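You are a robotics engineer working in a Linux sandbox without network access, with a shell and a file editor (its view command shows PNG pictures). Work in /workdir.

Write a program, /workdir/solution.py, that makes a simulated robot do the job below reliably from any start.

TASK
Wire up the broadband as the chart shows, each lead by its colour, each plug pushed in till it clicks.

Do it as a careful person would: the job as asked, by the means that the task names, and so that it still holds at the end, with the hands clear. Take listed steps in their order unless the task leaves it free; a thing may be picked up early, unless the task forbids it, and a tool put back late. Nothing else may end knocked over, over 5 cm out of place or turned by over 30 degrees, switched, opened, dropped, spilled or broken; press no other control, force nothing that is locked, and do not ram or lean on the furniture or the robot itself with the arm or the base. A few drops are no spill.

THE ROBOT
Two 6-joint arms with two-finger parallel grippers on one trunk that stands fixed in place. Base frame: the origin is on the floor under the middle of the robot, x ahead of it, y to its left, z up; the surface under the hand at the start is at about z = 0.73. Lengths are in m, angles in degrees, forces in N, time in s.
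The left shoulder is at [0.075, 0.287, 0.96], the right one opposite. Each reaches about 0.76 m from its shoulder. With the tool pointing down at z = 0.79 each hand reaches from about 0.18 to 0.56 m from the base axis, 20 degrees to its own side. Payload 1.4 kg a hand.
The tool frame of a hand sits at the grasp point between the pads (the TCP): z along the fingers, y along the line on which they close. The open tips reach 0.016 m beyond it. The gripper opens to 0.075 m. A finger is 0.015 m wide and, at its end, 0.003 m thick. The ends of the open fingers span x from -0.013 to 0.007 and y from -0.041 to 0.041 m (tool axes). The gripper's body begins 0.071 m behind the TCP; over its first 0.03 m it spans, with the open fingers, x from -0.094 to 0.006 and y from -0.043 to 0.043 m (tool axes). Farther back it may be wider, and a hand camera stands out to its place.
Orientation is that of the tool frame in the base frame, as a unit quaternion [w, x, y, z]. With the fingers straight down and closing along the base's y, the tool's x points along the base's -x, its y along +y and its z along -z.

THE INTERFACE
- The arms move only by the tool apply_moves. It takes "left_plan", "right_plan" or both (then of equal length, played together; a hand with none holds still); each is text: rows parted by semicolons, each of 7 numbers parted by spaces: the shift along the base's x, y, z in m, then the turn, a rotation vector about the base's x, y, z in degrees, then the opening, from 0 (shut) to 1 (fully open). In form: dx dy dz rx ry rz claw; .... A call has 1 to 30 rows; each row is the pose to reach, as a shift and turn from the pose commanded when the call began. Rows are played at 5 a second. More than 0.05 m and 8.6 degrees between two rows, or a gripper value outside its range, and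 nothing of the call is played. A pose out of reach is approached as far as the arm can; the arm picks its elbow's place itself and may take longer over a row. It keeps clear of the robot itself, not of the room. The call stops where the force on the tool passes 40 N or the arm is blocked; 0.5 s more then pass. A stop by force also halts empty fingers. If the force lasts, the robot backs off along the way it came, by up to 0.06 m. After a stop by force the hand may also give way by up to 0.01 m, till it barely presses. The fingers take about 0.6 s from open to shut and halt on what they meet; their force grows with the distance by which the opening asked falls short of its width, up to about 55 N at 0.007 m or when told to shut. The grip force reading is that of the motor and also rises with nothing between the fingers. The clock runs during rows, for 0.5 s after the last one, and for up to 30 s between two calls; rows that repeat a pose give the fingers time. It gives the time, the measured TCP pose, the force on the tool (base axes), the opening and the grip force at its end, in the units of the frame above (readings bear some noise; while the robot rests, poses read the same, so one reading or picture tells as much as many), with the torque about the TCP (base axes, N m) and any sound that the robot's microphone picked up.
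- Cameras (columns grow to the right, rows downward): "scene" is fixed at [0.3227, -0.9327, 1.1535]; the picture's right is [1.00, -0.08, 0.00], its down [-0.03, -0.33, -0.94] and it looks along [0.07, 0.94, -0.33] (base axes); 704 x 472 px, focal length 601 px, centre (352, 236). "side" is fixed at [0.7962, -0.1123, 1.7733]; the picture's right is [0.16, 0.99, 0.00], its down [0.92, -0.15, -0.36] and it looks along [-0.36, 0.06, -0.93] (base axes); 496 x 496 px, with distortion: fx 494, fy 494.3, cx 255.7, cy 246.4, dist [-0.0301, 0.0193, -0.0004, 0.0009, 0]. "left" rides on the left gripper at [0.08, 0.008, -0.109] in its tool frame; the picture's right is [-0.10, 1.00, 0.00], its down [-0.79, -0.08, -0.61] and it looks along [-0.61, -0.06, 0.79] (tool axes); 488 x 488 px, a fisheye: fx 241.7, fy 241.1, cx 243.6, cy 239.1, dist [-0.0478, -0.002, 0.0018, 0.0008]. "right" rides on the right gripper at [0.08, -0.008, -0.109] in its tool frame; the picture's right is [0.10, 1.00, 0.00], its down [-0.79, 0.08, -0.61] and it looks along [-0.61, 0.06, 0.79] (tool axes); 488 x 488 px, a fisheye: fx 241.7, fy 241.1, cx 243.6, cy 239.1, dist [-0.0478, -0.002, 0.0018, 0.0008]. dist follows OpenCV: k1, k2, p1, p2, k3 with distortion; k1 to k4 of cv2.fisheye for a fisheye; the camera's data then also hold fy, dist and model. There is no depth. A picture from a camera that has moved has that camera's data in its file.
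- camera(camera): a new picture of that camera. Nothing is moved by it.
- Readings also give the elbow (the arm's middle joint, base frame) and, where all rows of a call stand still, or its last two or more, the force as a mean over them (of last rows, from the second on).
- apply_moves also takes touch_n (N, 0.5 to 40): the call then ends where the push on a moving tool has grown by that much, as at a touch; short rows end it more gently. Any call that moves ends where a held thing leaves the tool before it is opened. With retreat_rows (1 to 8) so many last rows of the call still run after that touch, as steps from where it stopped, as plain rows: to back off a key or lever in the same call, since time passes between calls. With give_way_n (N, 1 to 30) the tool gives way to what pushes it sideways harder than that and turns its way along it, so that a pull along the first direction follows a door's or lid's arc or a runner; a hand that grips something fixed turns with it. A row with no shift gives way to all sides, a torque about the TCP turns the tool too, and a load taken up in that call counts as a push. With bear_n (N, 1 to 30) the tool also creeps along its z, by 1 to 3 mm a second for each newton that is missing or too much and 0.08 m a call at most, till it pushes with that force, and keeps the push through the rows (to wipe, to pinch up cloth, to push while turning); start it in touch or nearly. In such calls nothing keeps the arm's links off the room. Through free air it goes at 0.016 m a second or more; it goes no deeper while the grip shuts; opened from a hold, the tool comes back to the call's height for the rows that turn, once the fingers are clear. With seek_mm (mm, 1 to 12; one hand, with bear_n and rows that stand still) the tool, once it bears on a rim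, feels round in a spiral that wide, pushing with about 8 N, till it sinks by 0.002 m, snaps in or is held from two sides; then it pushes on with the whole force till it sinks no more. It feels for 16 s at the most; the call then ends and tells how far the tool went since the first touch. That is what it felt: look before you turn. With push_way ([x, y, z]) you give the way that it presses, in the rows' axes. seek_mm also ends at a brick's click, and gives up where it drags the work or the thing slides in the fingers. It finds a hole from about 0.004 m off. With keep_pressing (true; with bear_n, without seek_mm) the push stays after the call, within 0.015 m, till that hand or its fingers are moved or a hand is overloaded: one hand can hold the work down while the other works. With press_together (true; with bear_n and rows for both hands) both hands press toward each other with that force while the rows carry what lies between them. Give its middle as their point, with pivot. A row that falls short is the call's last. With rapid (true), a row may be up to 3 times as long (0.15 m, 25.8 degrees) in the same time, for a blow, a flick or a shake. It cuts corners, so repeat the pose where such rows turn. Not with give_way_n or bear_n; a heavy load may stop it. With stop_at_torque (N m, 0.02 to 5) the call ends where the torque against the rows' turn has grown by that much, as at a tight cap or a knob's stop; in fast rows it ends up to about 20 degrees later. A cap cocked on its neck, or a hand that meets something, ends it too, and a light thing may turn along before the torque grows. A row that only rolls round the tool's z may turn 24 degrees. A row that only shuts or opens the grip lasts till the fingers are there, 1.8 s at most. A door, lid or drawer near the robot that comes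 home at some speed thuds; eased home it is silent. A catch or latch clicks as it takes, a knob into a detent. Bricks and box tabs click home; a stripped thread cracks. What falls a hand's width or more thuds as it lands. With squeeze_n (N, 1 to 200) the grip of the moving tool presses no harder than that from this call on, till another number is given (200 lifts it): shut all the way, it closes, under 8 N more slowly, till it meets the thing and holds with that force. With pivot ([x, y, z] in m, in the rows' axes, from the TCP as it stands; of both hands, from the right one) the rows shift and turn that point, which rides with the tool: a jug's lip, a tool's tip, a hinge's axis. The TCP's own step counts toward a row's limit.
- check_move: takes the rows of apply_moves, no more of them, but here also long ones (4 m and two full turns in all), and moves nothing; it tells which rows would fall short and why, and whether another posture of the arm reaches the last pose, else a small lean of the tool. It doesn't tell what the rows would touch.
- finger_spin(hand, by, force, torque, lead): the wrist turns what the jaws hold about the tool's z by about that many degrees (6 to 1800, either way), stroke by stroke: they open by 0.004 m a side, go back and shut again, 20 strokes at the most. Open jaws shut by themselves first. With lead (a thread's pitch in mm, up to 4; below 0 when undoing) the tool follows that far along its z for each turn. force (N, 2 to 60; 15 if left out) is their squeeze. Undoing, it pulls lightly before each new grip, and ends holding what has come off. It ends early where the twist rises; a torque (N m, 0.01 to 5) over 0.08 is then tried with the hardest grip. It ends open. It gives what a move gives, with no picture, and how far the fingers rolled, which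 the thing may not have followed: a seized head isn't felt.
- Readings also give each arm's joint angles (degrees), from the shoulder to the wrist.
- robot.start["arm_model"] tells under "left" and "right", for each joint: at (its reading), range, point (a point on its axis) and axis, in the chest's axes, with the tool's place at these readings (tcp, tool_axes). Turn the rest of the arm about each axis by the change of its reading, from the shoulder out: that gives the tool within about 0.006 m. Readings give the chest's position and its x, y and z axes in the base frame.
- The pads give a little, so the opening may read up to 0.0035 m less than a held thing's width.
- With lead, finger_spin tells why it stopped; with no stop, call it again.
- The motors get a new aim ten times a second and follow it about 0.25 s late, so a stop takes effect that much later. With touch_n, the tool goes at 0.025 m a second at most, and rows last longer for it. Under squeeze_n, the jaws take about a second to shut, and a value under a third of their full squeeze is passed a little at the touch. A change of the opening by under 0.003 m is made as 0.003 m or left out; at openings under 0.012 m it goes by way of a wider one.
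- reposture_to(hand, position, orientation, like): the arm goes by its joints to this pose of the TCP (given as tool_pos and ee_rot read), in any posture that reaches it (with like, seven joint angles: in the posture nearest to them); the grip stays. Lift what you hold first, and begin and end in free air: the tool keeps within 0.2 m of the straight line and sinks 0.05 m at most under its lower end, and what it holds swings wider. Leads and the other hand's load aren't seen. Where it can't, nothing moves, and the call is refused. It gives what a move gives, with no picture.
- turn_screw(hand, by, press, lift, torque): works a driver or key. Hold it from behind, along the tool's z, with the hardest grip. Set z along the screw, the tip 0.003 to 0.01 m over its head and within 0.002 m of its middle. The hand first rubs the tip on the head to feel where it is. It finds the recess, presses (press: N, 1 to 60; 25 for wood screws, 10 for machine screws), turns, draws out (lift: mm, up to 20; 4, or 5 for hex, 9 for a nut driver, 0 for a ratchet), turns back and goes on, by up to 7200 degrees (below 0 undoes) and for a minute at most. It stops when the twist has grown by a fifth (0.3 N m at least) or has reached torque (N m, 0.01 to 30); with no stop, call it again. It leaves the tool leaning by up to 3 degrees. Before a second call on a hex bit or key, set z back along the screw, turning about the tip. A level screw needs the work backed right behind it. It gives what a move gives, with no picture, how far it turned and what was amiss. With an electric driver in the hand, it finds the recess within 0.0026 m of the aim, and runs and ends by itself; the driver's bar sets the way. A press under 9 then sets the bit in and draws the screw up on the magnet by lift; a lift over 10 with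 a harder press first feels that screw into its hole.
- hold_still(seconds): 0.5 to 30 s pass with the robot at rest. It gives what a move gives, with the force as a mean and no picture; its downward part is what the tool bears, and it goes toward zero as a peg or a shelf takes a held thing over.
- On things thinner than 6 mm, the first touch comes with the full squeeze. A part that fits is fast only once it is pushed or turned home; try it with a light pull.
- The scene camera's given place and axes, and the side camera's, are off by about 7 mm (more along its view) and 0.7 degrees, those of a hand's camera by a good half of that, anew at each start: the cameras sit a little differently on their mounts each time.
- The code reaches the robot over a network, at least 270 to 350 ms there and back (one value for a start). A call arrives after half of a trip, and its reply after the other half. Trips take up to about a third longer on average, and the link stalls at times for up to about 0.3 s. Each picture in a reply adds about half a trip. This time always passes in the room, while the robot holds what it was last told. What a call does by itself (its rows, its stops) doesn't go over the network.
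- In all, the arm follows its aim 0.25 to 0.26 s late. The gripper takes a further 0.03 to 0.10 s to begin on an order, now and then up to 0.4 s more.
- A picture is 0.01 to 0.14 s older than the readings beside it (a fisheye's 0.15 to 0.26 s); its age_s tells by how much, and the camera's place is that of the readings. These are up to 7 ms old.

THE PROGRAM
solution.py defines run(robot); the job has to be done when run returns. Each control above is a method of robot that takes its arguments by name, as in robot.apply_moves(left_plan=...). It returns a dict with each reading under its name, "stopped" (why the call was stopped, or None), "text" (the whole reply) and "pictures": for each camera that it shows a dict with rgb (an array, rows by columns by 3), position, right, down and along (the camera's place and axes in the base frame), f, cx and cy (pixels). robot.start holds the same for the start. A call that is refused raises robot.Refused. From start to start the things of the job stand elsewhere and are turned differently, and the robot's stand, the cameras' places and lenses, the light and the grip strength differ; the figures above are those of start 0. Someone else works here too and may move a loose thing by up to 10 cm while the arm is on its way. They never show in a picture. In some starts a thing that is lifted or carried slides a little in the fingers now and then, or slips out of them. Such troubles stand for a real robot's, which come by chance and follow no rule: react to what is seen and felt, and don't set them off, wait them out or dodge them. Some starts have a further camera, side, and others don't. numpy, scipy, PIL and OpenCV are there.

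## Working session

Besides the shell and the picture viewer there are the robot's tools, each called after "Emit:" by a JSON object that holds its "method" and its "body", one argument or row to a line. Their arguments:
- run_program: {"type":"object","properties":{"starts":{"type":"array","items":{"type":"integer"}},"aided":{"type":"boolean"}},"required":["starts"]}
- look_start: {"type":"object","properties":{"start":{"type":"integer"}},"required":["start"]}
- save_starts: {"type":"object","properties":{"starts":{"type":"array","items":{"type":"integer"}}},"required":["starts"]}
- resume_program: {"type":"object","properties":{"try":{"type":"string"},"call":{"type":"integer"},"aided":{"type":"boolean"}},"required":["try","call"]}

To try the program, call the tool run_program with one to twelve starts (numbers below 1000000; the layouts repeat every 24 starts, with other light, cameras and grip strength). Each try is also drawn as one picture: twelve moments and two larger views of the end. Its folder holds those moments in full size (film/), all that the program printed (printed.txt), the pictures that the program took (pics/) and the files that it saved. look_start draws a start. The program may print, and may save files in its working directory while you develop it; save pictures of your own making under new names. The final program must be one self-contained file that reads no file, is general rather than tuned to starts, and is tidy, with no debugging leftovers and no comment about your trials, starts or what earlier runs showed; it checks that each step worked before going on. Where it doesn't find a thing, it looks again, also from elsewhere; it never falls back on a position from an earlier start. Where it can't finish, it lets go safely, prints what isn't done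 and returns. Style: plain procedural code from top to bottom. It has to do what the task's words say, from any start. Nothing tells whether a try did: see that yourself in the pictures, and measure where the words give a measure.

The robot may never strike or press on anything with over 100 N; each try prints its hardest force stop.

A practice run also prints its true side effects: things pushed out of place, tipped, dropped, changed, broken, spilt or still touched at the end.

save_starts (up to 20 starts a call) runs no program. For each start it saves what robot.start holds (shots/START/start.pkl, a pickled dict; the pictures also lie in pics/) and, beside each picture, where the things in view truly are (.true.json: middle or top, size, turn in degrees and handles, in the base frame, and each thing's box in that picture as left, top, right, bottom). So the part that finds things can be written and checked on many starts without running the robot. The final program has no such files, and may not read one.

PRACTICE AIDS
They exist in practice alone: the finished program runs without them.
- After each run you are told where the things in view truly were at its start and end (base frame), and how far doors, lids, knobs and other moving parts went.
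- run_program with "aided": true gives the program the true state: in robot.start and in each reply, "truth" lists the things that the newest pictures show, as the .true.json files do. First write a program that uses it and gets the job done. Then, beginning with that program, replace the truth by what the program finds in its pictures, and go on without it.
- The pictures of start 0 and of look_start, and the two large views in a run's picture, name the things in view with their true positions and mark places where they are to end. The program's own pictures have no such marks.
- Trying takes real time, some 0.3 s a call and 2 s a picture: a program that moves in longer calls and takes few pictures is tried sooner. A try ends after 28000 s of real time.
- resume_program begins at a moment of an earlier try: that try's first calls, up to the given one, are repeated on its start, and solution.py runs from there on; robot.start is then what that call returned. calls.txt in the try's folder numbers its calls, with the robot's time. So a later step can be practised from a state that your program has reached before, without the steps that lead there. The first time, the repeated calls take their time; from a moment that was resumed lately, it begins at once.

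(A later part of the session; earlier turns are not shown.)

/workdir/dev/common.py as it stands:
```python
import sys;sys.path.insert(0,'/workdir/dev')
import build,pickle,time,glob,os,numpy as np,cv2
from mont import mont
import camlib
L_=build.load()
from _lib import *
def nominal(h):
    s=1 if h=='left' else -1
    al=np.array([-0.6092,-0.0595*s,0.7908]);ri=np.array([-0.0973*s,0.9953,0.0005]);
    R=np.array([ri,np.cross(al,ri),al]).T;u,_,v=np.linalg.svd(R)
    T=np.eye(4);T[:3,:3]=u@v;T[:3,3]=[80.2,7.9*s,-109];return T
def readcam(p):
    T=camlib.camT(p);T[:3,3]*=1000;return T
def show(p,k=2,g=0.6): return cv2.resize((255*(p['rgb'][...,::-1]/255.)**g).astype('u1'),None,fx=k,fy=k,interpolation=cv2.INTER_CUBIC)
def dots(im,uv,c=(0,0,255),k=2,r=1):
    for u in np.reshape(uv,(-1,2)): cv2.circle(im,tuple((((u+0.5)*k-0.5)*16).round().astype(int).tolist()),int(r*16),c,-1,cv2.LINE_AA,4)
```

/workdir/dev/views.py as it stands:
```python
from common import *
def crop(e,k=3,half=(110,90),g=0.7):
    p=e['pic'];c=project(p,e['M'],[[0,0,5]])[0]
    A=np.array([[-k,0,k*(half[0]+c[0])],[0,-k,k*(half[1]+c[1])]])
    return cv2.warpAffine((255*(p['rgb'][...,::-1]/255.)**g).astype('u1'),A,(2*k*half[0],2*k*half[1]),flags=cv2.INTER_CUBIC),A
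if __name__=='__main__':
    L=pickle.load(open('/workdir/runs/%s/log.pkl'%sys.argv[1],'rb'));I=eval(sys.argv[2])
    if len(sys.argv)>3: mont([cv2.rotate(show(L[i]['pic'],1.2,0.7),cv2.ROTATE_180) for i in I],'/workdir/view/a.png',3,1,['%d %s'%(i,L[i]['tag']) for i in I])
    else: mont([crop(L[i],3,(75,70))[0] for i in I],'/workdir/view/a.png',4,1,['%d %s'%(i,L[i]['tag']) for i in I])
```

```bash
cd /workdir && grep -v "^\[.*\]   mv\|LOOK" runs/019_start34/log.txt | cut -c1-220 | head -150
```

```text
[32 43s] SEEN red ('TELEPHONE', 'LINE') [-94. 395.] 11 [('blue', 312.5)]
[32 43s] SEEN red ('ROUTER', 'PHONE') [-80. 302.] 9 [('blue', 90.5)]
[32 43s] SEEN yellow ('ROUTER', 'WAN') [-103.   53.] 26 []
[32 43s] SEEN yellow ('FIBRE', 'LAN') [-66. -36.] 23 []
[32 43s] SEEN blue ('DRIVE', 'LAN') [-113.  159.] -14 [('red', 252.5)]
[32 43s] SEEN blue ('ROUTER', 'LAN') [-104.  253.] -17 [('red', 145.5)]
[32 43s] SEEN black ('BACKUP', '12 V') [-218. -289.] -7 []
[32 43s] SEEN black ('FIBRE', 'POWER') [-220. -190.] -15 [('white', 165.5)]
[32 43s] SEEN white ('BACKUP', 'USB') [-144.  -79.] 6 [('black', 315.5)]
[32 43s] SEEN white ('DRIVE', 'USB') [-159. -177.] 3 [('black', 74.5)]
[32 43s] ORDER blaR 9.1 yelR 9.1 yelL 9.8 bluL 10.6 redR 11.0 whiL 11.2 redL 11.3 bluR 12.8 blaL 16.1 whiR 21.8
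[32 43s] ==== WIRE black ('BACKUP', '12 V') [-218. -289.] -7
[34 53s] INSPECT #12 right True [-217. -290.] -8 true-est nose [-3.56  0.49  0.  ] pitch/yaw [0. 1.] covers []
[34 53s] ORDER blaR 9.1 yelR 9.1 yelL 9.8 bluL 10.5 redR 11.0 whiL 11.2 redL 11.2 bluR 12.8 blaL 16.7 whiR 21.8
[34 53s] SHIFTS 412 ('right', '[-217. -290.] -8', 23, array([-196.67, -289.02,   38.34]), '[-192. -290.] -8')
[40 65s] GRIP right width 11.0 pitch 14 off [ 1.22  0.21 -0.77]
[46 75s] ==== RESULT black ('BACKUP', '12 V') shifted
[46 75s] ORDER blaR 9.1 yelR 9.1 yelL 9.8 bluL 10.5 redR 11.0 whiL 11.2 redL 11.2 bluR 12.8 blaL 16.3 whiR 21.1
[46 75s] ==== WIRE black ('BACKUP', '12 V') [-192. -290.] -8
[52 86s] INSPECT #16 right True [-218. -191.] -14 true-est nose [-1.94 -0.61 -0.26] pitch/yaw [3. 1.] covers [('white', 74.5)]
[52 86s] ORDER yelR 12.2 whiL 12.2 yelL 12.9 bluL 13.6 redR 14.1 redL 14.3 blaR 14.3 blaL 15.4 bluR 15.9 whiR 19.3
[52 86s] ORDER yelR 12.2 whiL 12.2 yelL 12.9 bluL 13.6 redR 14.1 redL 14.3 blaR 14.3 blaL 15.4 bluR 15.9 whiR 19.3
[52 86s] ==== WIRE yellow ('FIBRE', 'LAN') [-66. -36.] 23
[56 96s] INSPECT #17 left True [-65. -35.] 24 true-est nose [ 1.5   0.35 -0.5 ] pitch/yaw [ 0. -0.] covers []
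[56 96s] ORDER yelR 9.0 whiL 9.1 yelL 9.7 bluL 10.4 redR 10.9 redL 11.2 bluR 12.7 blaR 14.3 blaL 15.4 whiR 17.2
[62 108s] GRIP left width 14.2 pitch 39 off [ 0.95 -0.31  1.89]
[67 116s] HELD #19 score 7.5 fit (-0.0 -0.7 2) true (0.6 -0.5 0)
[75 130s] PRESS RJ45 False [15.1 -1.   0.9] 22 went [10.3 -2.   1.8] true nose (-3.0 2.3 -1.0) tilt 0
[77 136s] PRESS RJ45 False [0 0 0] 28 went [1.9 0.3 1. ] 
[78 140s] PRESS RJ45 False [-13.   0.   0.] -16 went [-3.5 -1.3 -0.9] 
[80 142s] HELD #23 score 7.3 fit (-0.0 -0.9 2) true (0.6 -1.8 2)
[89 159s] ==== RESULT yellow ('FIBRE', 'LAN') no click
[89 159s] ORDER yelL 9.9 whiL 10.2 bluL 10.6 yelR 11.0 redR 11.7 redL 11.9 bluR 13.0 blaR 14.8 blaL 15.6 whiR 17.3
[89 159s] ==== WIRE yellow ('ROUTER', 'WAN') [-104.   52.] 24
[93 166s] INSPECT #25 left True [-75. 134.] 51 true-est nose [ 1.45  0.98 -0.5 ] pitch/yaw [0. 1.] covers []
[93 166s] ORDER whiL 6.6 bluL 7.8 yelR 8.7 yelL 9.1 redR 9.9 redL 10.0 blaL 10.9 bluR 11.5 whiR 11.8 blaR 11.9
[93 166s] ORDER whiL 6.6 bluL 7.8 yelR 8.7 yelL 9.1 redR 9.9 redL 10.0 blaL 10.9 bluR 11.5 whiR 11.8 blaR 11.9
[93 166s] ==== WIRE white ('DRIVE', 'USB') [-159. -177.] 3
[97 175s] INSPECT #26 right True [-159. -177.] 3 true-est nose [-1.59  0.15 -0.5 ] pitch/yaw [0. 0.] covers [('black', 70.5)]
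[97 175s] ORDER blaR 6.7 bluL 7.9 whiL 8.8 yelR 8.8 yelL 9.2 redR 10.0 redL 10.1 blaL 11.4 bluR 11.6 whiR 15.2
[103 187s] GRIP right width 12.2 pitch 36 off [3.1  2.84 1.63]
[107 193s] HELD #28 score 5.0 fit (-0.0 0.4 -0) true (0.4 0.1 -1)
[115 207s] PRESS USB-C True [ 9.8 -0.1  0.8] 22 went [ 9.9 -0.3  0.8] true nose (-3.8 0.2 -1.0) tilt 0
[119 211s] HOME? #32 USB [-0.5  6.1] true-est nose [-0.5   0.2   0.39
[119 211s] ==== RESULT white ('DRIVE', 'USB') home
[119 211s] ORDER blaR 6.4 bluL 7.6 yelR 8.3 yelL 8.9 whiR 9.6 redR 9.7 redL 9.8 bluR 10.9 blaL 11.1
[119 211s] ==== WIRE black ('BACKUP', '12 V') [-196. -289.] -9
[125 224s] INSPECT #35 right True [-336. -286.] -78 true-est nose [ 18.66 158.39   0.  ] pitch/yaw [ 0. 78.] covers []
[125 224s] ORDER blaR 6.8 whiR 6.8 bluL 7.9 yelR 8.7 yelL 9.2 blaL 10.0 redR 10.1 redL 10.2 bluR 11.3
[125 224s] SHIFTS 46 ('left', '[-338. -199.] -118', 15.4, array([-194.13, -191.45,   28.07]), '[-274. -247.] -148')
[133 243s] GRIP left width 1.7 pitch 40 off [ 1.7  -2.89  6.37]
[139 255s] ==== RESULT black ('BACKUP', '12 V') shifted
[139 255s] ORDER whiR 6.8 blaR 7.0 bluL 8.0 blaL 8.7 yelR 8.7 yelL 9.3 redR 10.1 redL 10.2 bluR 11.3
[139 255s] ==== WIRE white ('BACKUP', 'USB') [-153.  -64.] 11
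[145 268s] INSPECT #38 right True [-82. -58.] 55 true-est nose [0.71 2.08 0.  ] pitch/yaw [0. 1.] covers []
[145 268s] ORDER whiR 7.0 blaR 7.5 bluL 8.1 yelR 8.9 bluR 9.4 yelL 9.4 redR 10.2 redL 10.4 blaL 13.0
[151 280s] GRIP right width 15.1 pitch 36 off [2.62 2.2  2.34]
[155 288s] HELD #40 score 4.2 fit (-0.0 0.0 -0) true (1.0 -1.1 -1)
[163 302s] PRESS USB-A True [11.   0.4  1.4] 22 went [10.1  0.8  1.8] true nose (-2.0 -1.0 -2.0) tilt 0
[167 306s] HOME? #44 USB [0.2 5.6] true-est nose [0.75 0.   0.41] p
[167 306s] ==== RESULT white ('BACKUP', 'USB') home
[167 306s] ORDER blaR 7.1 bluR 7.7 bluL 8.1 yelR 8.4 blaL 8.6 yelL 9.4 redR 10.2 redL 10.4
[167 306s] ==== WIRE black ('BACKUP', '12 V') [-274. -247.] -148
[169 309s] GUESS ('BACKUP', '12 V') None
[169 309s] INSPECT #45 right False [none] 0
[169 309s] ORDER blaL 7.4 bluR 7.5 bluL 8.0 yelR 8.2 yelL 9.5 redR 10.3 redL 10.4
[178 326s] GUESS ('FIBRE', 'LAN') [13. -6.] 8
[178 326s] GUESS ('FIBRE', 'POWER') [-167. -306.] -42
[178 326s] SEEN red ('TELEPHONE', 'LINE') [-95. 395.] 11 []
[178 326s] SEEN red ('ROUTER', 'PHONE') [-79. 302.] 9 [('blue', 87.5)]
[178 326s] SEEN yellow ('ROUTER', 'WAN') [-75. 135.] 53 []
[178 326s] SEEN blue ('DRIVE', 'LAN') [-113.  159.] -13 []
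[178 326s] SEEN blue ('ROUTER', 'LAN') [-105.  254.] -17 []
[178 326s] SEEN black ('BACKUP', '12 V') [-103. -372.] -43 []
[178 326s] SEEN yellow ('FIBRE', 'LAN') [13. -6.] 8 []
[178 326s] SEEN black ('FIBRE', 'POWER') [-167. -306.] -42 []
[178 326s] ORDER bluR 13.6 blaL 13.6 bluL 15.2 redL 16.3 yelR 16.4 yelL 16.8 redR 16.9 blaR 18.1
[178 326s] ==== WIRE blue ('DRIVE', 'LAN') [-113.  159.] -13
[180 332s] INSPECT #50 left True [-112.  159.] -14 true-est nose [ 0.05 -0.32 -0.5 ] pitch/yaw [ 0. -0.] covers []
[180 332s] ORDER bluR 13.6 blaL 13.6 bluL 15.2 redL 16.2 yelR 16.4 yelL 16.8 redR 17.0 blaR 18.1
[186 343s] GRIP left width 14.2 pitch 39 off [-0.95 -0.23  2.05]
[190 351s] HELD #52 score 7.6 fit (0.0 0.6 0) true (0.9 -0.8 -1)
[198 365s] PRESS RJ45 True [14.8  0.5  1.2] 22 went [14.8  0.3  1. ] true nose (-3.0 0.2 -1.0) tilt 0
[202 369s] HOME? #56 LAN [1.  5.6] true-est nose [-0.25  0.2   0.44
[202 369s] ==== RESULT blue ('DRIVE', 'LAN') home
[202 369s] ORDER bluL 10.9 blaL 11.0 redL 13.2 redR 13.4 yelR 13.7 yelL 14.5 blaR 15.4
[202 369s] ==== WIRE blue ('ROUTER', 'LAN') [-96. 161.] 78
[206 376s] INSPECT #58 left True [-75. 214.] 52 true-est nose [-0.08  0.94 -0.38] pitch/yaw [ 2. -1.] covers [('red', 56.5)]
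[206 376s] ORDER redL 13.6 blaL 13.8 bluL 15.0 yelR 16.7 redR 17.1 blaR 18.2 yelL 18.7
[206 376s] ORDER redL 13.6 blaL 13.8 bluL 15.0 yelR 16.7 redR 17.1 blaR 18.2 yelL 18.7
[206 376s] ==== WIRE red ('TELEPHONE', 'LINE') [-109.  365.] 62
[208 380s] INSPECT #59 left True [-109.  366.] 62 true-est nose [-0.1   0.92 -0.5 ] pitch/yaw [0. 0.] covers []
[208 380s] ORDER bluL 12.7 blaL 12.8 redL 12.9 yelR 15.8 redR 16.9 blaR 17.2 yelL 17.8
[214 392s] GRIP left width 14.2 pitch 36 off [ 1.52 -1.14  1.98]
[218 400s] HELD #61 score 7.8 fit (-0.0 0.0 -0) true (-0.5 -0.8 -0)
[226 413s] PRESS RJ45 True [14.2 -2.7  0.2] 22 went [14.6 -2.5  0.4] true nose (-4.1 3.4 -1.0) tilt 0
[230 418s] HOME? #65 LINE [0.5 6.4] true-est nose [-0.26  0.44  0.44
[230 418s] ==== RESULT red ('TELEPHONE', 'LINE') home
[230 418s] ORDER bluL 12.5 blaL 12.7 yelR 15.5 blaR 17.0 redR 17.0 yelL 17.4
[230 418s] ==== WIRE blue ('ROUTER', 'LAN') [-76. 214.] 53
[232 421s] INSPECT #66 left True [-76. 213.] 52 true-est nose [ 0.89 -0.26 -0.38] pitch/yaw [ 2. -2.] covers [('red', 44.5)]
[232 421s] ORDER bluL 15.0 blaL 15.2 redR 17.0 yelR 18.0 blaR 19.5 yelL 19.7
[232 421s] SHIFTS 512 ('left', '[-130.  131.] 72', 15.4, array([-200.96,    4.93,   28.34]), '[-148.   95.] 59')
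[238 434s] GRIP left width 2.3 pitch 14 off [ 1.19 -1.88  1.42]
[244 446s] ==== RESULT blue ('ROUTER', 'LAN') shifted
[244 446s] ORDER bluL 10.5 blaL 10.7 yelR 12.4 redR 12.8 yelL 14.2 blaR 15.0
[244 446s] ==== WIRE blue ('ROUTER', 'LAN') [-148.   95.] 59
[246 450s] INSPECT #68 left True [-121.   93.] 17 true-est nose [-0.27 -0.69  3.38] pitch/yaw [-2. -2.] covers [('red', 21.5)]
[246 450s] ORDER redR 16.8 blaL 16.9 yelR 18.7 bluL 19.0 blaR 21.2 yelL 22.5
[246 450s] ORDER redR 16.8 blaL 16.9 yelR 18.7 bluL 19.0 blaR 21.2 yelL 22.5
[246 450s] ==== WIRE red ('ROUTER', 'PHONE') [-101.  141.] 50
[248 453s] INSPECT #69 left True [-100.  142.] 51 true-est nose [ 0.33  0.89 -0.5 ] pitch/yaw [ 0. -0.] covers [('blue', 47.5)]
[248 453s] ORDER redR 16.7 blaL 16.9 yelR 18.5 bluL 19.1 blaR 21.2 yelL 22.2
[248 453s] SHIFTS 372 ('left', '[-115.  123.] 51', 18, array([-119.47,  166.17,   20.34]), '[-93. 178.] 25')
[254 466s] GRIP left width 5.2 pitch 14 off [ 2.01 -1.13  1.34]
[260 475s] ==== RESULT red ('ROUTER', 'PHONE') shifted
[260 475s] ORDER redR 12.7 blaL 12.8 yelR 14.3 yelL 14.6 bluL 15.5 blaR 17.2
[260 475s] ==== WIRE red ('ROUTER', 'PHONE') [-93. 178.] 25
[262 477s] INSPECT #71 left True [-104.  193.] 62 true-est nose [ 0.57  0.22 -0.5 ] pitch/yaw [ 0. -2.] covers [('blue', 47.5)]
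[262 477s] ORDER redR 13.7 blaL 13.8 yelR 15.4 bluL 16.0 yelL 17.6 blaR 18.1
[268 489s] GRIP left width 14.2 pitch 36 off [0.49 0.91 1.95]
[272 496s] HELD #73 score 5.8 fit (-0.0 0.8 -1) true (-0.7 -0.4 -0)
[280 510s] PRESS RJ45 True [13.5 -0.1 -0.9] 22 went [13.1 -2.7 -0.5] true nose (-3.0 1.0 1.0) tilt 0
[284 515s] HOME? #77 PHONE [0.  6.1] true-est nose [-1.25  0.    0.  
[284 515s] ==== RESULT red ('ROUTER', 'PHONE') home
[284 515s] ORDER bluL 11.0 blaL 11.1 yelR 12.6 yelL 14.5 blaR 15.3
[284 515s] ==== WIRE blue ('ROUTER', 'LAN') [-116.  142.] 32
[288 521s] INSPECT #79 left True [-39. 186.] 23 true-est nose [-15.94   7.22  49.96] pitch/yaw [-21.99  -3.95] covers [('red', 33.5)]
[288 521s] ORDER bluL 12.9 blaL 13.1 yelR 15.6 blaR 17.2 yelL 19.0
[288 521s] SHIFTS 361 ('left', '[-111.  135.] 55', 15.4, array([-113.29,   -8.4 ,   28.34]), '[-79.  80.] 70')
[294 533s] GRIP left width 2.0 pitch 14 off [-0.47  0.61  1.56]
[300 544s] ==== RESULT blue ('ROUTER', 'LAN') shifted
[300 544s] ORDER bluL 11.6 blaL 11.8 yelL 12.2 yelR 14.0 blaR 15.9
[300 544s] ==== WIRE blue ('ROUTER', 'LAN') [-79.  80.] 70
[302 548s] INSPECT #81 left True [-81.  73.] 61 true-est nose [ 1.24  1.91 -0.5 ] pitch/yaw [0. 1.] covers []
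[302 548s] ORDER yelL 11.8 blaL 12.0 bluL 12.6 yelR 13.8 blaR 16.1
[308 560s] GRIP left width 14.2 pitch 36 off [ 2.42 -0.13  1.8 ]
[308 560s] WAYOUT [15.  0.]
[313 568s] HELD #83 score 6.3 fit (0.0 0.0 0) true (-1.3 -0.5 -0)
[321 582s] PRESS RJ45 False [14.9  0.7 -3.1] 22 went [  3.6   1.8 -10.2] true nose (-4.1 0.4 3.0) tilt 0
[323 588s] PRESS RJ45 False [0 0 0] 28 went [0.  0.4 1.3] 
[325 590s] HELD #87 score 6.5 fit (0.0 0.4 -0) true (-0.6 -0.5 0)
[333 604s] PRESS RJ45 True [15.3  0.5  0.3] 22 went [14.4 -2.   0.8] true nose (-5.0 0.0 -1.0) tilt 0
[337 608s] HOME? #91 LAN [0.8 6.8] true-est nose [-0.25  0.    0.  
[337 608s] ==== RESULT blue ('ROUTER', 'LAN') home
[337 608s] ORDER yelL 10.7 blaL 10.9 yelR 12.1 blaR 14.7
[337 608s] ==== WIRE yellow ('ROUTER', 'WAN') [-64. 130.] 56
[339 612s] INSPECT #92 left True [-64. 131.] 56 true-est nose [ 1.    1.35 -0.5 ] pitch/yaw [ 0. -0.] covers [('blue', 90.5)]
[339 612s] ORDER yelL 10.7 blaL 10.9 yelR 12.1 blaR 14.7
[345 624s] GRIP left width 14.2 pitch 42 off [ 4.74 -0.16  4.94]
```

```bash
cd /workdir && ls runs/019_start34 runs/019_start34/film; cat dev/v2.py dev/t_site.py dev/mont.py
```

```text
runs/019_start34:
calls.txt
film
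film.png
log.pkl
log.txt
pics
printed.txt
site_012.png
site_035.png
site_066.png
site_069.png
site_079.png
site_100.png
site_102.png
site_111.png
site_131.png
solution.py
state_119.pkl
state_139.pkl
state_167.pkl
state_178.pkl
state_202.pkl
state_206.pkl
state_230.pkl
state_244.pkl
state_246.pkl
state_260.pkl
state_284.pkl
state_300.pkl
state_32.pkl
state_337.pkl
state_361.pkl
state_379.pkl
state_396.pkl
state_422.pkl
state_438.pkl
state_46.pkl
state_469.pkl
state_498.pkl
state_518.pkl
state_52.pkl
state_532.pkl
state_568.pkl
state_89.pkl
state_93.pkl

runs/019_start34/film:
00_0s.png
01_38s.png
02_75s.png
03_112s.png
04_171s.png
05_245s.png
06_385s.png
07_528s.png
08_690s.png
09_811s.png
10_949s.png
11_1100s.png
from views import *
items=eval(sys.argv[1]);ims=[];labs=[]
for run,I in items:
    L=pickle.load(open('/workdir/runs/%s/log.pkl'%run,'rb'))
    for i in I:
        ims.append(crop(L[i],5,(38,42),1.0)[0] if len(sys.argv)<3 else cv2.rotate(show(L[i]['pic'],1.0,0.7),cv2.ROTATE_180));labs.append('%s %d %s'%(run,i,L[i]['tag']))
mont(ims,'/workdir/view/a.png',4 if len(sys.argv)<3 else 3,1,labs)
# offline: decisions at logged inspect pictures.  t_site.py "[('018_start0',[79,93])]"
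from common import *
import collections,_lib
src=open('/workdir/dev/hooks.py').read();exec(src[src.index('def site_picture'):src.index('def a_plan')])
ims=[];labs=[]
for run,I in eval(sys.argv[1]):
  L=pickle.load(open('/workdir/runs/%s/log.pkl'%run,'rb'))
  for i in (I or [i for i,e in enumerate(L) if e['tag']=='inspect' and e.get('plug') is not None]):
    e=L[i];p=prepared(e['pic']);v=dict(picture=p,camera=e['T'],hidden=cv2.dilate(hand_mask(p,e['h'],e['M'],e['w']).astype('u1'),np.ones((5,5)))>0)
    rig=SimpleNamespace(**e['state']);s=e['socket'];c=COLOUR[s];k=SOCKETS[s][0];t0=time.time()
    job=SimpleNamespace(plugs={s:e['plug']},covers={},misses=[]);x,y,_=middle_of(e['plug'])
    T=table_map(v,[x-20,y],[180,200],0.8);shown=s in note_plugs(rig,job,[T])
    if not shown or len(sys.argv)>3: guess_plug(rig,job,s,[T]);shown=False
    if s not in job.plugs: print(run,i,'lost');continue
    plug=job.plugs[s];site=site_of(T,c,plug,rig.seated);w=PLUGS[k][0]
    plays=[play for play in PLAYS if room_about(site,site.room,plug,-BODY+1,-5,w+play+8)>1]
    plan=plan_grasp(rig,plug,w+min(plays,default=9),socket_pose(s),PITCHES,site);hook=hook_on(job,s,site);t1=time.time()
    sh=None;need=not plan or not plays or hook or not shown
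    if need: sh=plan_shift(rig,s,site,shifts(rig,job,s,site,40 if not shown else hook and hook+15))
    elif len(sys.argv)>2: continue
    ims.append(site_picture(site,e,sh)[30:-60,60:-60]);labs.append('%s#%d %s %s %s %s h%d %.0f+%.0fs'%(run[9:],i,c[:3],'' if shown else 'GUESS',plays,plan and plan[1],hook,t1-t0,time.time()-t1))
mont(ims,'/workdir/view/a.png',min(5,len(ims)),1,labs)
import sys,cv2,numpy as np
def mont(files,out,cols=3,scale=1.0,labels=None):
    ims=[cv2.imread(f) if isinstance(f,str) else f for f in files]
    ims=[cv2.resize(i,None,fx=scale,fy=scale,interpolation=cv2.INTER_CUBIC if scale>1 else cv2.INTER_AREA) for i in ims]
    h=max(i.shape[0] for i in ims);w=max(i.shape[1] for i in ims)
    rows=(len(ims)+cols-1)//cols
    M=np.zeros((rows*h,cols*w,3),np.uint8)
    for k,i in enumerate(ims):
        r,c=divmod(k,cols);M[r*h:r*h+i.shape[0],c*w:c*w+i.shape[1]]=i
        t=labels[k] if labels else (files[k][-40:] if isinstance(files[k],str) else str(k))
        cv2.putText(M,t,(c*w+3,r*h+14),0,0.45,(0,255,255),1)
    cv2.imwrite(out,M)
if __name__=='__main__':
    mont(sys.argv[4:],sys.argv[1],int(sys.argv[2]),float(sys.argv[3]))
```

```bash
cd /workdir/dev && python v2.py "[('019_start34',[12,16,35,45,100,104,111,114,131])]" full; grep -v "^\[.*\]   mv\|LOOK\|ORDER" ../runs/019_start34/log.txt | cut -c1-200 | sed -n '108,200p'
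```

```text
[325 590s] HELD #87 score 6.5 fit (0.0 0.4 -0) true (-0.6 -0.5 0)
[333 604s] PRESS RJ45 True [15.3  0.5  0.3] 22 went [14.4 -2.   0.8] true nose (-5.0 0.0 -1.0) tilt 0
[337 608s] HOME? #91 LAN [0.8 6.8] true-est nose [-0.25  0.    0.  
[337 608s] ==== RESULT blue ('ROUTER', 'LAN') home
[337 608s] ==== WIRE yellow ('ROUTER', 'WAN') [-64. 130.] 56
[339 612s] INSPECT #92 left True [-64. 131.] 56 true-est nose [ 1.    1.35 -0.5 ] pitch/yaw [ 0. -0.] covers [('blue', 90.5)]
[345 624s] GRIP left width 14.2 pitch 42 off [ 4.74 -0.16  4.94]
[349 630s] HELD #94 score 8.0 fit (-0.0 -0.2 0) true (0.3 -1.9 0)
[357 644s] PRESS RJ45 True [14.1  1.5 -0.1] 22 went [13.7  1.4 -0.1] true nose (-2.0 -1.0 -1.0) tilt 0
[361 650s] HOME? #98 WAN [0.2 8.6] true-est nose [-0.25  0.    0.  
[361 650s] ==== RESULT yellow ('ROUTER', 'WAN') home
[361 650s] ==== WIRE black ('FIBRE', 'POWER') [-167. -306.] -42
[367 662s] INSPECT #100 right True [ -68. -341.] -68 true-est nose [-0.1   1.   -0.67] pitch/yaw [4. 7.] covers [('white', -5.5)]
[367 662s] SHIFTS 328 ('right', '[-114. -253.] -60', 15.4, array([-216.74, -248.67,   28.34]), '[-129. -304.] -31')
[373 674s] GRIP right width 1.7 pitch 14 off [1.16 0.12 1.03]
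[379 685s] ==== RESULT black ('FIBRE', 'POWER') shifted
[379 685s] ==== WIRE black ('FIBRE', 'POWER') [-129. -304.] -31
[383 694s] INSPECT #102 left True [-145. -324.] 127 true-est nose [-2.28  0.35 -0.26] pitch/yaw [ 3. -1.] covers []
[383 694s] SHIFTS 252 ('right', '[-145. -324.] 127', 23, array([-122.99, -363.12,   42.6 ]), '[-123. -363.] 37')
[390 718s] GRIP right width 11.0 pitch 0 off [ 0.42 -0.16 -1.77]
[396 730s] ==== RESULT black ('FIBRE', 'POWER') shifted
[396 730s] ==== WIRE black ('BACKUP', '12 V') [-121. -359.] -33
[398 732s] INSPECT #104 right True [-126. -371.] -100 true-est nose [-17.81  23.58   0.  ] pitch/yaw [ 0. 53.] covers [('white', 72.5)]
[404 745s] GRIP right width 11.3 pitch 30 off [ 8.07 -1.65 11.64]
[408 753s] HELD #106 score 5.7 fit (1.8 2.8 8) true (-7.0 6.7 7)
[416 769s] PRESS barrel False [12.6 -0.2  0.7] 22 went [11.3  1.8 -1.8] true nose (-12.3 0.0 2.4) tilt -1
[418 775s] PRESS barrel True [0 0 0] 28 went [ 9.4 -1.7 -0.4] 
[422 780s] HOME? #110 12 V [2.2 4.2] true-est nose [-1.01  0.   -0.16
[422 780s] ==== RESULT black ('BACKUP', '12 V') home
[422 780s] ==== WIRE yellow ('FIBRE', 'LAN') [13. -6.] 8
[424 783s] GUESS ('FIBRE', 'LAN') [17.  2.] -15
[424 783s] INSPECT #111 right False [17.  2.] -15  covers []
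[424 783s] SHIFTS 170 ('left', '[-52.  15.] -7', 15.4, array([-156.58,   15.52,   25.97]), '[-82.  10.] -4')
[432 800s] GRIP left width 2.3 pitch 14 off [-0.33  0.47  0.79]
[438 811s] ==== RESULT yellow ('FIBRE', 'LAN') shifted
[438 811s] ==== WIRE yellow ('FIBRE', 'LAN') [-82.  10.] -4
[442 815s] INSPECT #114 left True [-20.   1.] -2 true-est nose [ 7.28  6.28 14.58] pitch/yaw [-6.98 10.99] covers []
[448 826s] GRIP left width 14.2 pitch 39 off [1.12 0.23 1.76]
[453 833s] HELD #116 score 2.6 fit (-0.0 0.4 -0) true (9.6 13.9 -7)
[462 844s] HELD #120 score 5.3 fit (-1.4 -8.1 30) true (10.1 14.2 -8)
[469 857s] ==== RESULT yellow ('FIBRE', 'LAN') no click
[469 857s] ==== WIRE yellow ('FIBRE', 'LAN') [-20.   1.] -2
[471 859s] INSPECT #121 left True [-18.   2.] -5 true-est nose [11.44  1.29 12.82] pitch/yaw [-3.  2.] covers [('blue', 106.5)]
[477 869s] GRIP left width 14.2 pitch 39 off [ 1.4  -0.28  1.01]
[482 876s] HELD #123 score 3.2 fit (-0.1 -1.4 4) true (10.3 12.4 -3)
[491 887s] HELD #127 score 5.6 fit (-0.4 -6.9 30) true (10.7 12.9 -4)
[498 900s] ==== RESULT yellow ('FIBRE', 'LAN') no click
[498 900s] ==== WIRE yellow ('FIBRE', 'LAN') [-18.   2.] -5
[500 902s] INSPECT #128 left True [-17.   5.] -6 true-est nose [ 9.14  1.05 12.82] pitch/yaw [-3.  2.] covers [('blue', 104.5)]
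[506 913s] GRIP left width 14.2 pitch 39 off [ 0.14 -1.2   1.06]
[511 920s] HELD #130 score 5.2 fit (0.6 9.3 -10) true (9.4 13.0 -3)
[518 933s] ==== RESULT yellow ('FIBRE', 'LAN') no click
[518 933s] ==== WIRE yellow ('FIBRE', 'LAN') [-17.   5.] -6
[520 935s] INSPECT #131 left True [-9.  5.] -18 true-est nose [ 1.22  6.46 11.94] pitch/yaw [-1. 13.] covers [('blue', 112.5)]
[520 935s] SHIFTS 326 ('left', '[-32.  12.] -18', 18, array([-106.06,   13.85,   38.34]), '[-79.   5.] -18')
[526 946s] GRIP left width 2.6 pitch 14 off [-2.45 -0.06  4.2 ]
[532 956s] ==== RESULT yellow ('FIBRE', 'LAN') shifted
[532 956s] ==== WIRE yellow ('FIBRE', 'LAN') [-79.   5.] -18
[534 958s] INSPECT #133 left True [-66.   2.] -23 true-est nose [ 1.62 -0.7  -0.5 ] pitch/yaw [0. 0.] covers [('blue', 60.5)]
[540 968s] GRIP left width 14.2 pitch 39 off [-0.52  0.54  0.69]
[545 976s] HELD #135 score 7.0 fit (-0.0 -0.4 1) true (0.2 -0.6 0)
[553 990s] PRESS RJ45 True [15.5 -0.9  0.4] 22 went [15.8 -1.3  0.8] true nose (-4.0 2.3 0.0) tilt 0
[558 996s] HOME? #139 LAN [-0.5  7.4] true-est nose [-0.25  0.3   0.  
[558 996s] ==== RESULT yellow ('FIBRE', 'LAN') home
[568 1012s] SEEN black ('FIBRE', 'POWER') [-125. -366.] 161 []
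[568 1012s] ==== WIRE black ('FIBRE', 'POWER') [-125. -366.] 161
[570 1016s] INSPECT #144 right True [-118. -367.] -25 true-est nose [-1.39 -1.9   0.  ] pitch/yaw [ 0. -3.] covers [('white', 253.5)]
[576 1027s] GRIP right width 11.0 pitch 51 off [ 0.06 -0.77  3.88]
[581 1036s] HELD #146 score 6.5 fit (1.0 1.6 -0) true (-1.3 1.6 -1)
[589 1052s] PRESS barrel True [11.3  1.1 -0.6] 22 went [14.6  5.1  0.6] true nose (-5.3 -2.7 -1.0) tilt 0
[594 1058s] HOME? #150 POWER [-0.2  4.7] true-est nose [-0.    0.72  0.  
[594 1058s] ==== RESULT black ('FIBRE', 'POWER') home
[597 1063s] HOME? #151 USB [0.  4.5] true-est nose [-0.25  0.59  0.  
[599 1066s] HOME? #152 12 V [0.5 4.8] true-est nose [-1.01  0.   -0.16
[601 1068s] HOME? #153 USB [0.2 6. ] true-est nose [-0.51  0.59  0.39
[603 1071s] HOME? #154 POWER [-1.   4.5] true-est nose [-0.    0.72  0.  
[608 1082s] HOME? #155 LAN [-0.2  5.6] true-est nose [-0.25  0.76  0.  
[610 1084s] HOME? #156 LAN [-0.2  7.2] true-est nose [-0.25  0.3   0.  
[613 1088s] HOME? #157 LAN [1.2 6.5] true-est nose [-0.25  0.44  0.  
[615 1091s] HOME? #158 WAN [0.2 8.8] true-est nose [-0.25  0.    0.  
[617 1093s] HOME? #159 PHONE [0.8 6.7] true-est nose [-1.25  0.44  0.  
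[619 1096s] HOME? #160 LINE [0.8 6.5] true-est nose [-0.26  0.44  0.44
[621 1100s] END
```

View /workdir/view/a.png

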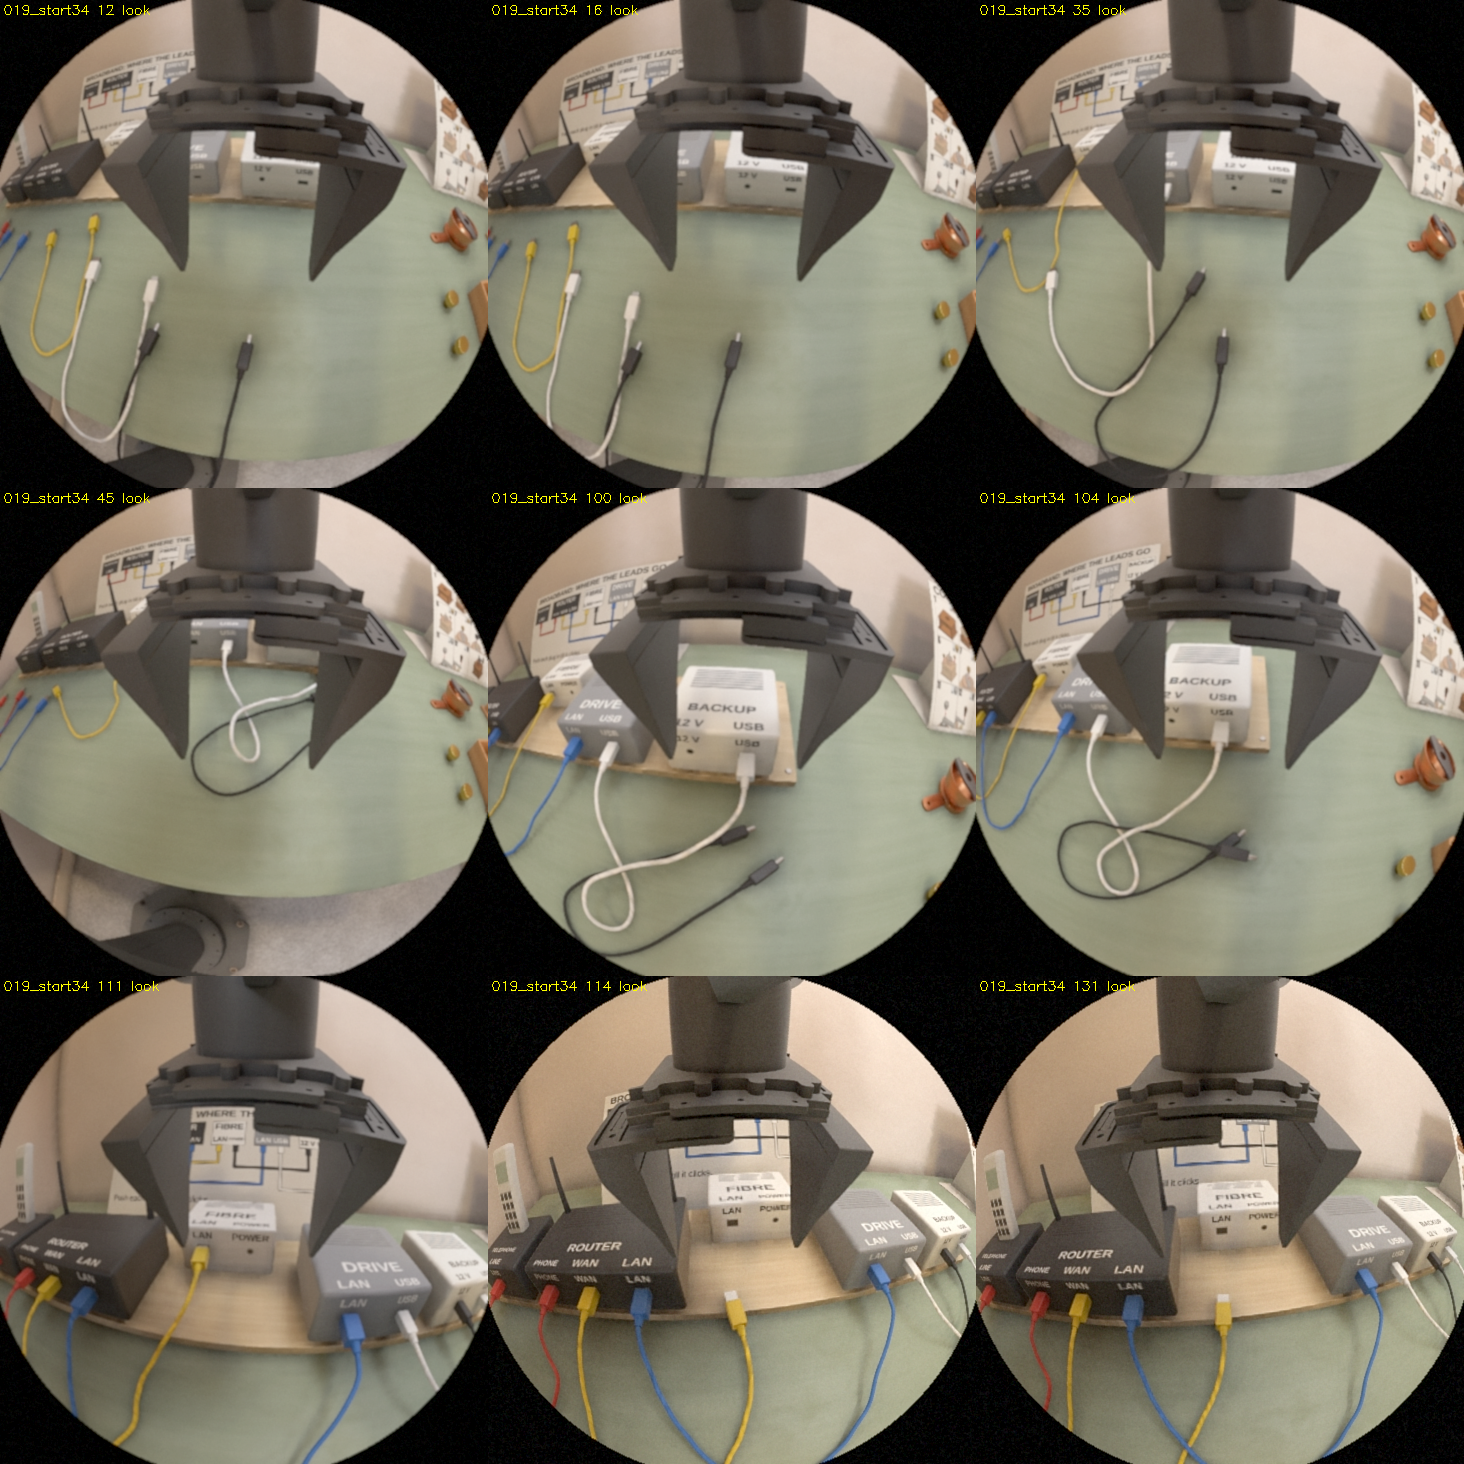

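```bash
cd /workdir && awk -F'[][ ]' '$2>=66 && $2<=90' runs/019_start34/log.txt | cut -c1-330
```

```text
[66 116s]   mv push_home l 4 [  0.25  -1.24 -39.01  -0.02  -0.25   0.02] short [-0.55  0.86 -1.51  0.07 -0.13  0.15] F [-0.9 -0.2  0.3] w 14.2/0 g50  
[67 116s] LOOK #19 look left marks 19 tool [-6.7  -6.98 61.64] corr [-0.78 -0.83 -0.49 -0.13  0.39  0.11] sd [0.1  0.18 0.11 0.03 0.09 0.05]
[67 116s] HELD #19 score 7.5 fit (-0.0 -0.7 2) true (0.6 -0.5 0)
[68 119s]   mv push_home l 5 [ 59.11   0.85  -5.38  -0.04 -20.44  -0.02] short [ 3.11  0.15  7.12 -0.16 -0.54 -0.32] F [ 2.5 -1.3 -1.1] w 14.2/0 g50  
[69 120s]   mv push_home l 2 [ 9.11  0.05  7.13 -0.1  -0.53 -0.34] short [-0.89  0.55 -4.97  0.22  0.55  0.15] F [ 0.6 -1.7 -0.1] w 14.2/0 g50  
[70 120s] LOOK #20 look left marks 12 tool [58.32 -7.81 61.13] corr [-1.08 -1.96 -0.81 -0.13  0.13 -0.34] sd [0.1  0.17 0.06 0.04 0.06 0.08]
[71 122s]   mv push_home l 2 [ 4.18  2.43 -4.15  0.34  0.42  0.49] short [-0.82  1.13 -2.15 -0.05  0.06  0.23] F [-1.7  1.8  0.6] w 14.2/0 g50  
[72 122s] LOOK #21 look left marks 11 tool [63.46 -6.54 59.38] corr [ 0.14 -0.1   0.3  -0.02  0.01  0.01] sd [0.1  0.17 0.06 0.04 0.06 0.08]
[73 124s]   mv push_home l 2 [ 1.54  1.2  -2.45 -0.03  0.05  0.22] short [ 0.34 -1.    0.75 -0.17 -0.09 -0.08] F [-3.1  0.4  0.9] w 14.2/0 g50  
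[74 124s] LOOK #22 look left marks 11 tool [64.58 -4.33 56.07] corr [-0.07 -0.03 -0.11  0.    0.04 -0.08] sd [0.11 0.17 0.06 0.04 0.06 0.08]
[75 130s]   mv press l 21 [15.11 -1.16  0.95 -0.   -0.    0.  ] short [ 4.81  0.94 -0.95 -0.18 -0.47 -0.19] F [-10.2   4.2   1.7] w 13.9/0 g50  
[75 130s] PRESS RJ45 False [15.1 -1.   0.9] 22 went [10.3 -2.   1.8] true nose (-3.0 2.3 -1.0) tilt 0
[76 134s]   mv press l 26 [ 0.  0.  0. -0. -0.  0.] short [-1.8  -0.9  -1.1   0.44 -1.09  0.14] F [-5.7  0.3 -1.7] w 13.9/0 g50  ['stopped in row 16 (left hand): the force on the tool passed its limit at 40 N (the readings are from after the stop); the commanded pose is now the measured one']
[77 136s]   mv press l 5 [0. 0. 0. 0. 0. 0.] short [-0.1   0.6   0.1  -0.    0.25  0.  ] F [ 5.5 -3.7  0.6] w 13.9/0 g50  
[77 136s] PRESS RJ45 False [0 0 0] 28 went [1.9 0.3 1. ] 
[78 140s]   mv press l 18 [-13.02   0.14  -0.02  -0.     0.     0.  ] short [-9.52  1.44  0.98  1.08  2.66 -0.69] F [ 3.3 -2.8 -2.2] w 13.9/0 g50  
[78 140s] PRESS RJ45 False [-13.   0.   0.] -16 went [-3.5 -1.3 -0.9] 
[79 142s]   mv push_home l 7 [-79.66   2.86   3.12   1.12  21.13  -0.81] short [-75.16   5.06   1.62   1.91  16.54  -0.17] F [ 15.8  -1.4 -14.6] w 14.2/0 g50  
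[80 142s] LOOK #23 look left marks 11 tool [74.41 -5.94 59.43] corr [ 5.63  3.64 -0.06  0.02 -0.91  0.71] sd [0.09 0.16 0.07 0.04 0.06 0.08]
[80 142s] HELD #23 score 7.3 fit (-0.0 -0.9 2) true (0.6 -1.8 2)
[81 144s]   mv push_home l 3 [-22.14   0.91  -2.88   1.9   -4.49  -0.84] short [-27.04   0.71  -1.68   2.24  -1.6   -1.58] F [-6.9  3.8 -0.7] w 14.2/0 g50  ['stopped in row 2 (left hand): the force on the tool passed its limit at 40 N (the readings are from after the stop); the commanded pose is now the measured one']
[82 146s]   mv rise l 4 [-0.13  0.06 41.67 -0.    0.    0.  ] short [-0.83 -0.24 38.57 -0.2  -1.56  0.3 ] F [  4.2  -1.4 -12.7] w 14.2/0 g50  
[83 147s]   mv rise l 5 [-104.57    1.38   -0.14    0.04   -0.12   -0.02] short [-103.27    1.48    2.26    1.17    2.93    0.1 ] F [-6.6  3.2 -1.8] w 14.5/0 g50  ['stopped in row 2 (left hand): the force on the tool passed its limit at 41 N (the readings are from after the stop); the commanded pose is now the measured one']
[84 149s]   mv lay_down l 8 [-151.09  -31.02   42.35    3.22    1.76   22.62] short [-155.69  -19.02   23.95    6.38   11.74   15.3 ] F [-4.2  1.4  1.5] w 0.0/0 g39  ['stopped in row 4 (left hand): the force on the tool passed its limit at 40 N (the readings are from after the stop); the commanded pose is now the measured one']
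[85 152s]   mv lay_down l 12 [-155.49  -19.18  -47.93    4.23   12.39   15.48] short [-2.19 -6.08  8.07  0.47 -0.87 -1.4 ] F [ 3.3 -1.  -0.2] w 0.0/0 g39  
[86 154s]   mv lay_down l 3 [-2.16 -6.11 -2.93  0.42 -0.76 -1.48] short [ 1.84 -2.01 -0.43 -0.32 -0.31  0.04] F [1.8 0.8 2.7] w 0.0/0 g39  
[87 155s]   mv set_grip l 2 [0. 0. 0. 0. 0. 0.] short [-1.3   1.3  -0.3   0.31  0.29  0.02] F [ 1.1 -0.4  0.8] w 12.8/13 g0  
[88 157s]   mv let_go l 3 [-0.05  0.03 18.02  0.   -0.   -0.  ] short [ 7.05 -2.57  7.92 -1.07 -1.82  0.19] F [-1.9  5.6  0.6] w 13.0/13 g0  
[89 159s]   mv let_go l 6 [ 6.88 -2.42 72.04 -1.07 -1.82  0.19] short [ 7.48 -1.32  6.34 -0.34 -1.6   0.47] F [ 0.8  0.8 -1.1] w 40.0/40 g0  
[89 159s] ==== RESULT yellow ('FIBRE', 'LAN') no click
[89 159s] ORDER yelL 9.9 whiL 10.2 bluL 10.6 yelR 11.0 redR 11.7 redL 11.9 bluR 13.0 blaR 14.8 blaL 15.6 whiR 17.3
[89 159s] ==== WIRE yellow ('ROUTER', 'WAN') [-104.   52.] 24
[90 162s]   mv look_from l 8 [ -8.18  88.89  35.94  -6.87  30.1  -22.05] short [-2.38  2.39 -5.96  0.29  0.35 -0.18] F [-2.   0.7 -0.6] w 75.1/75 g0  
```

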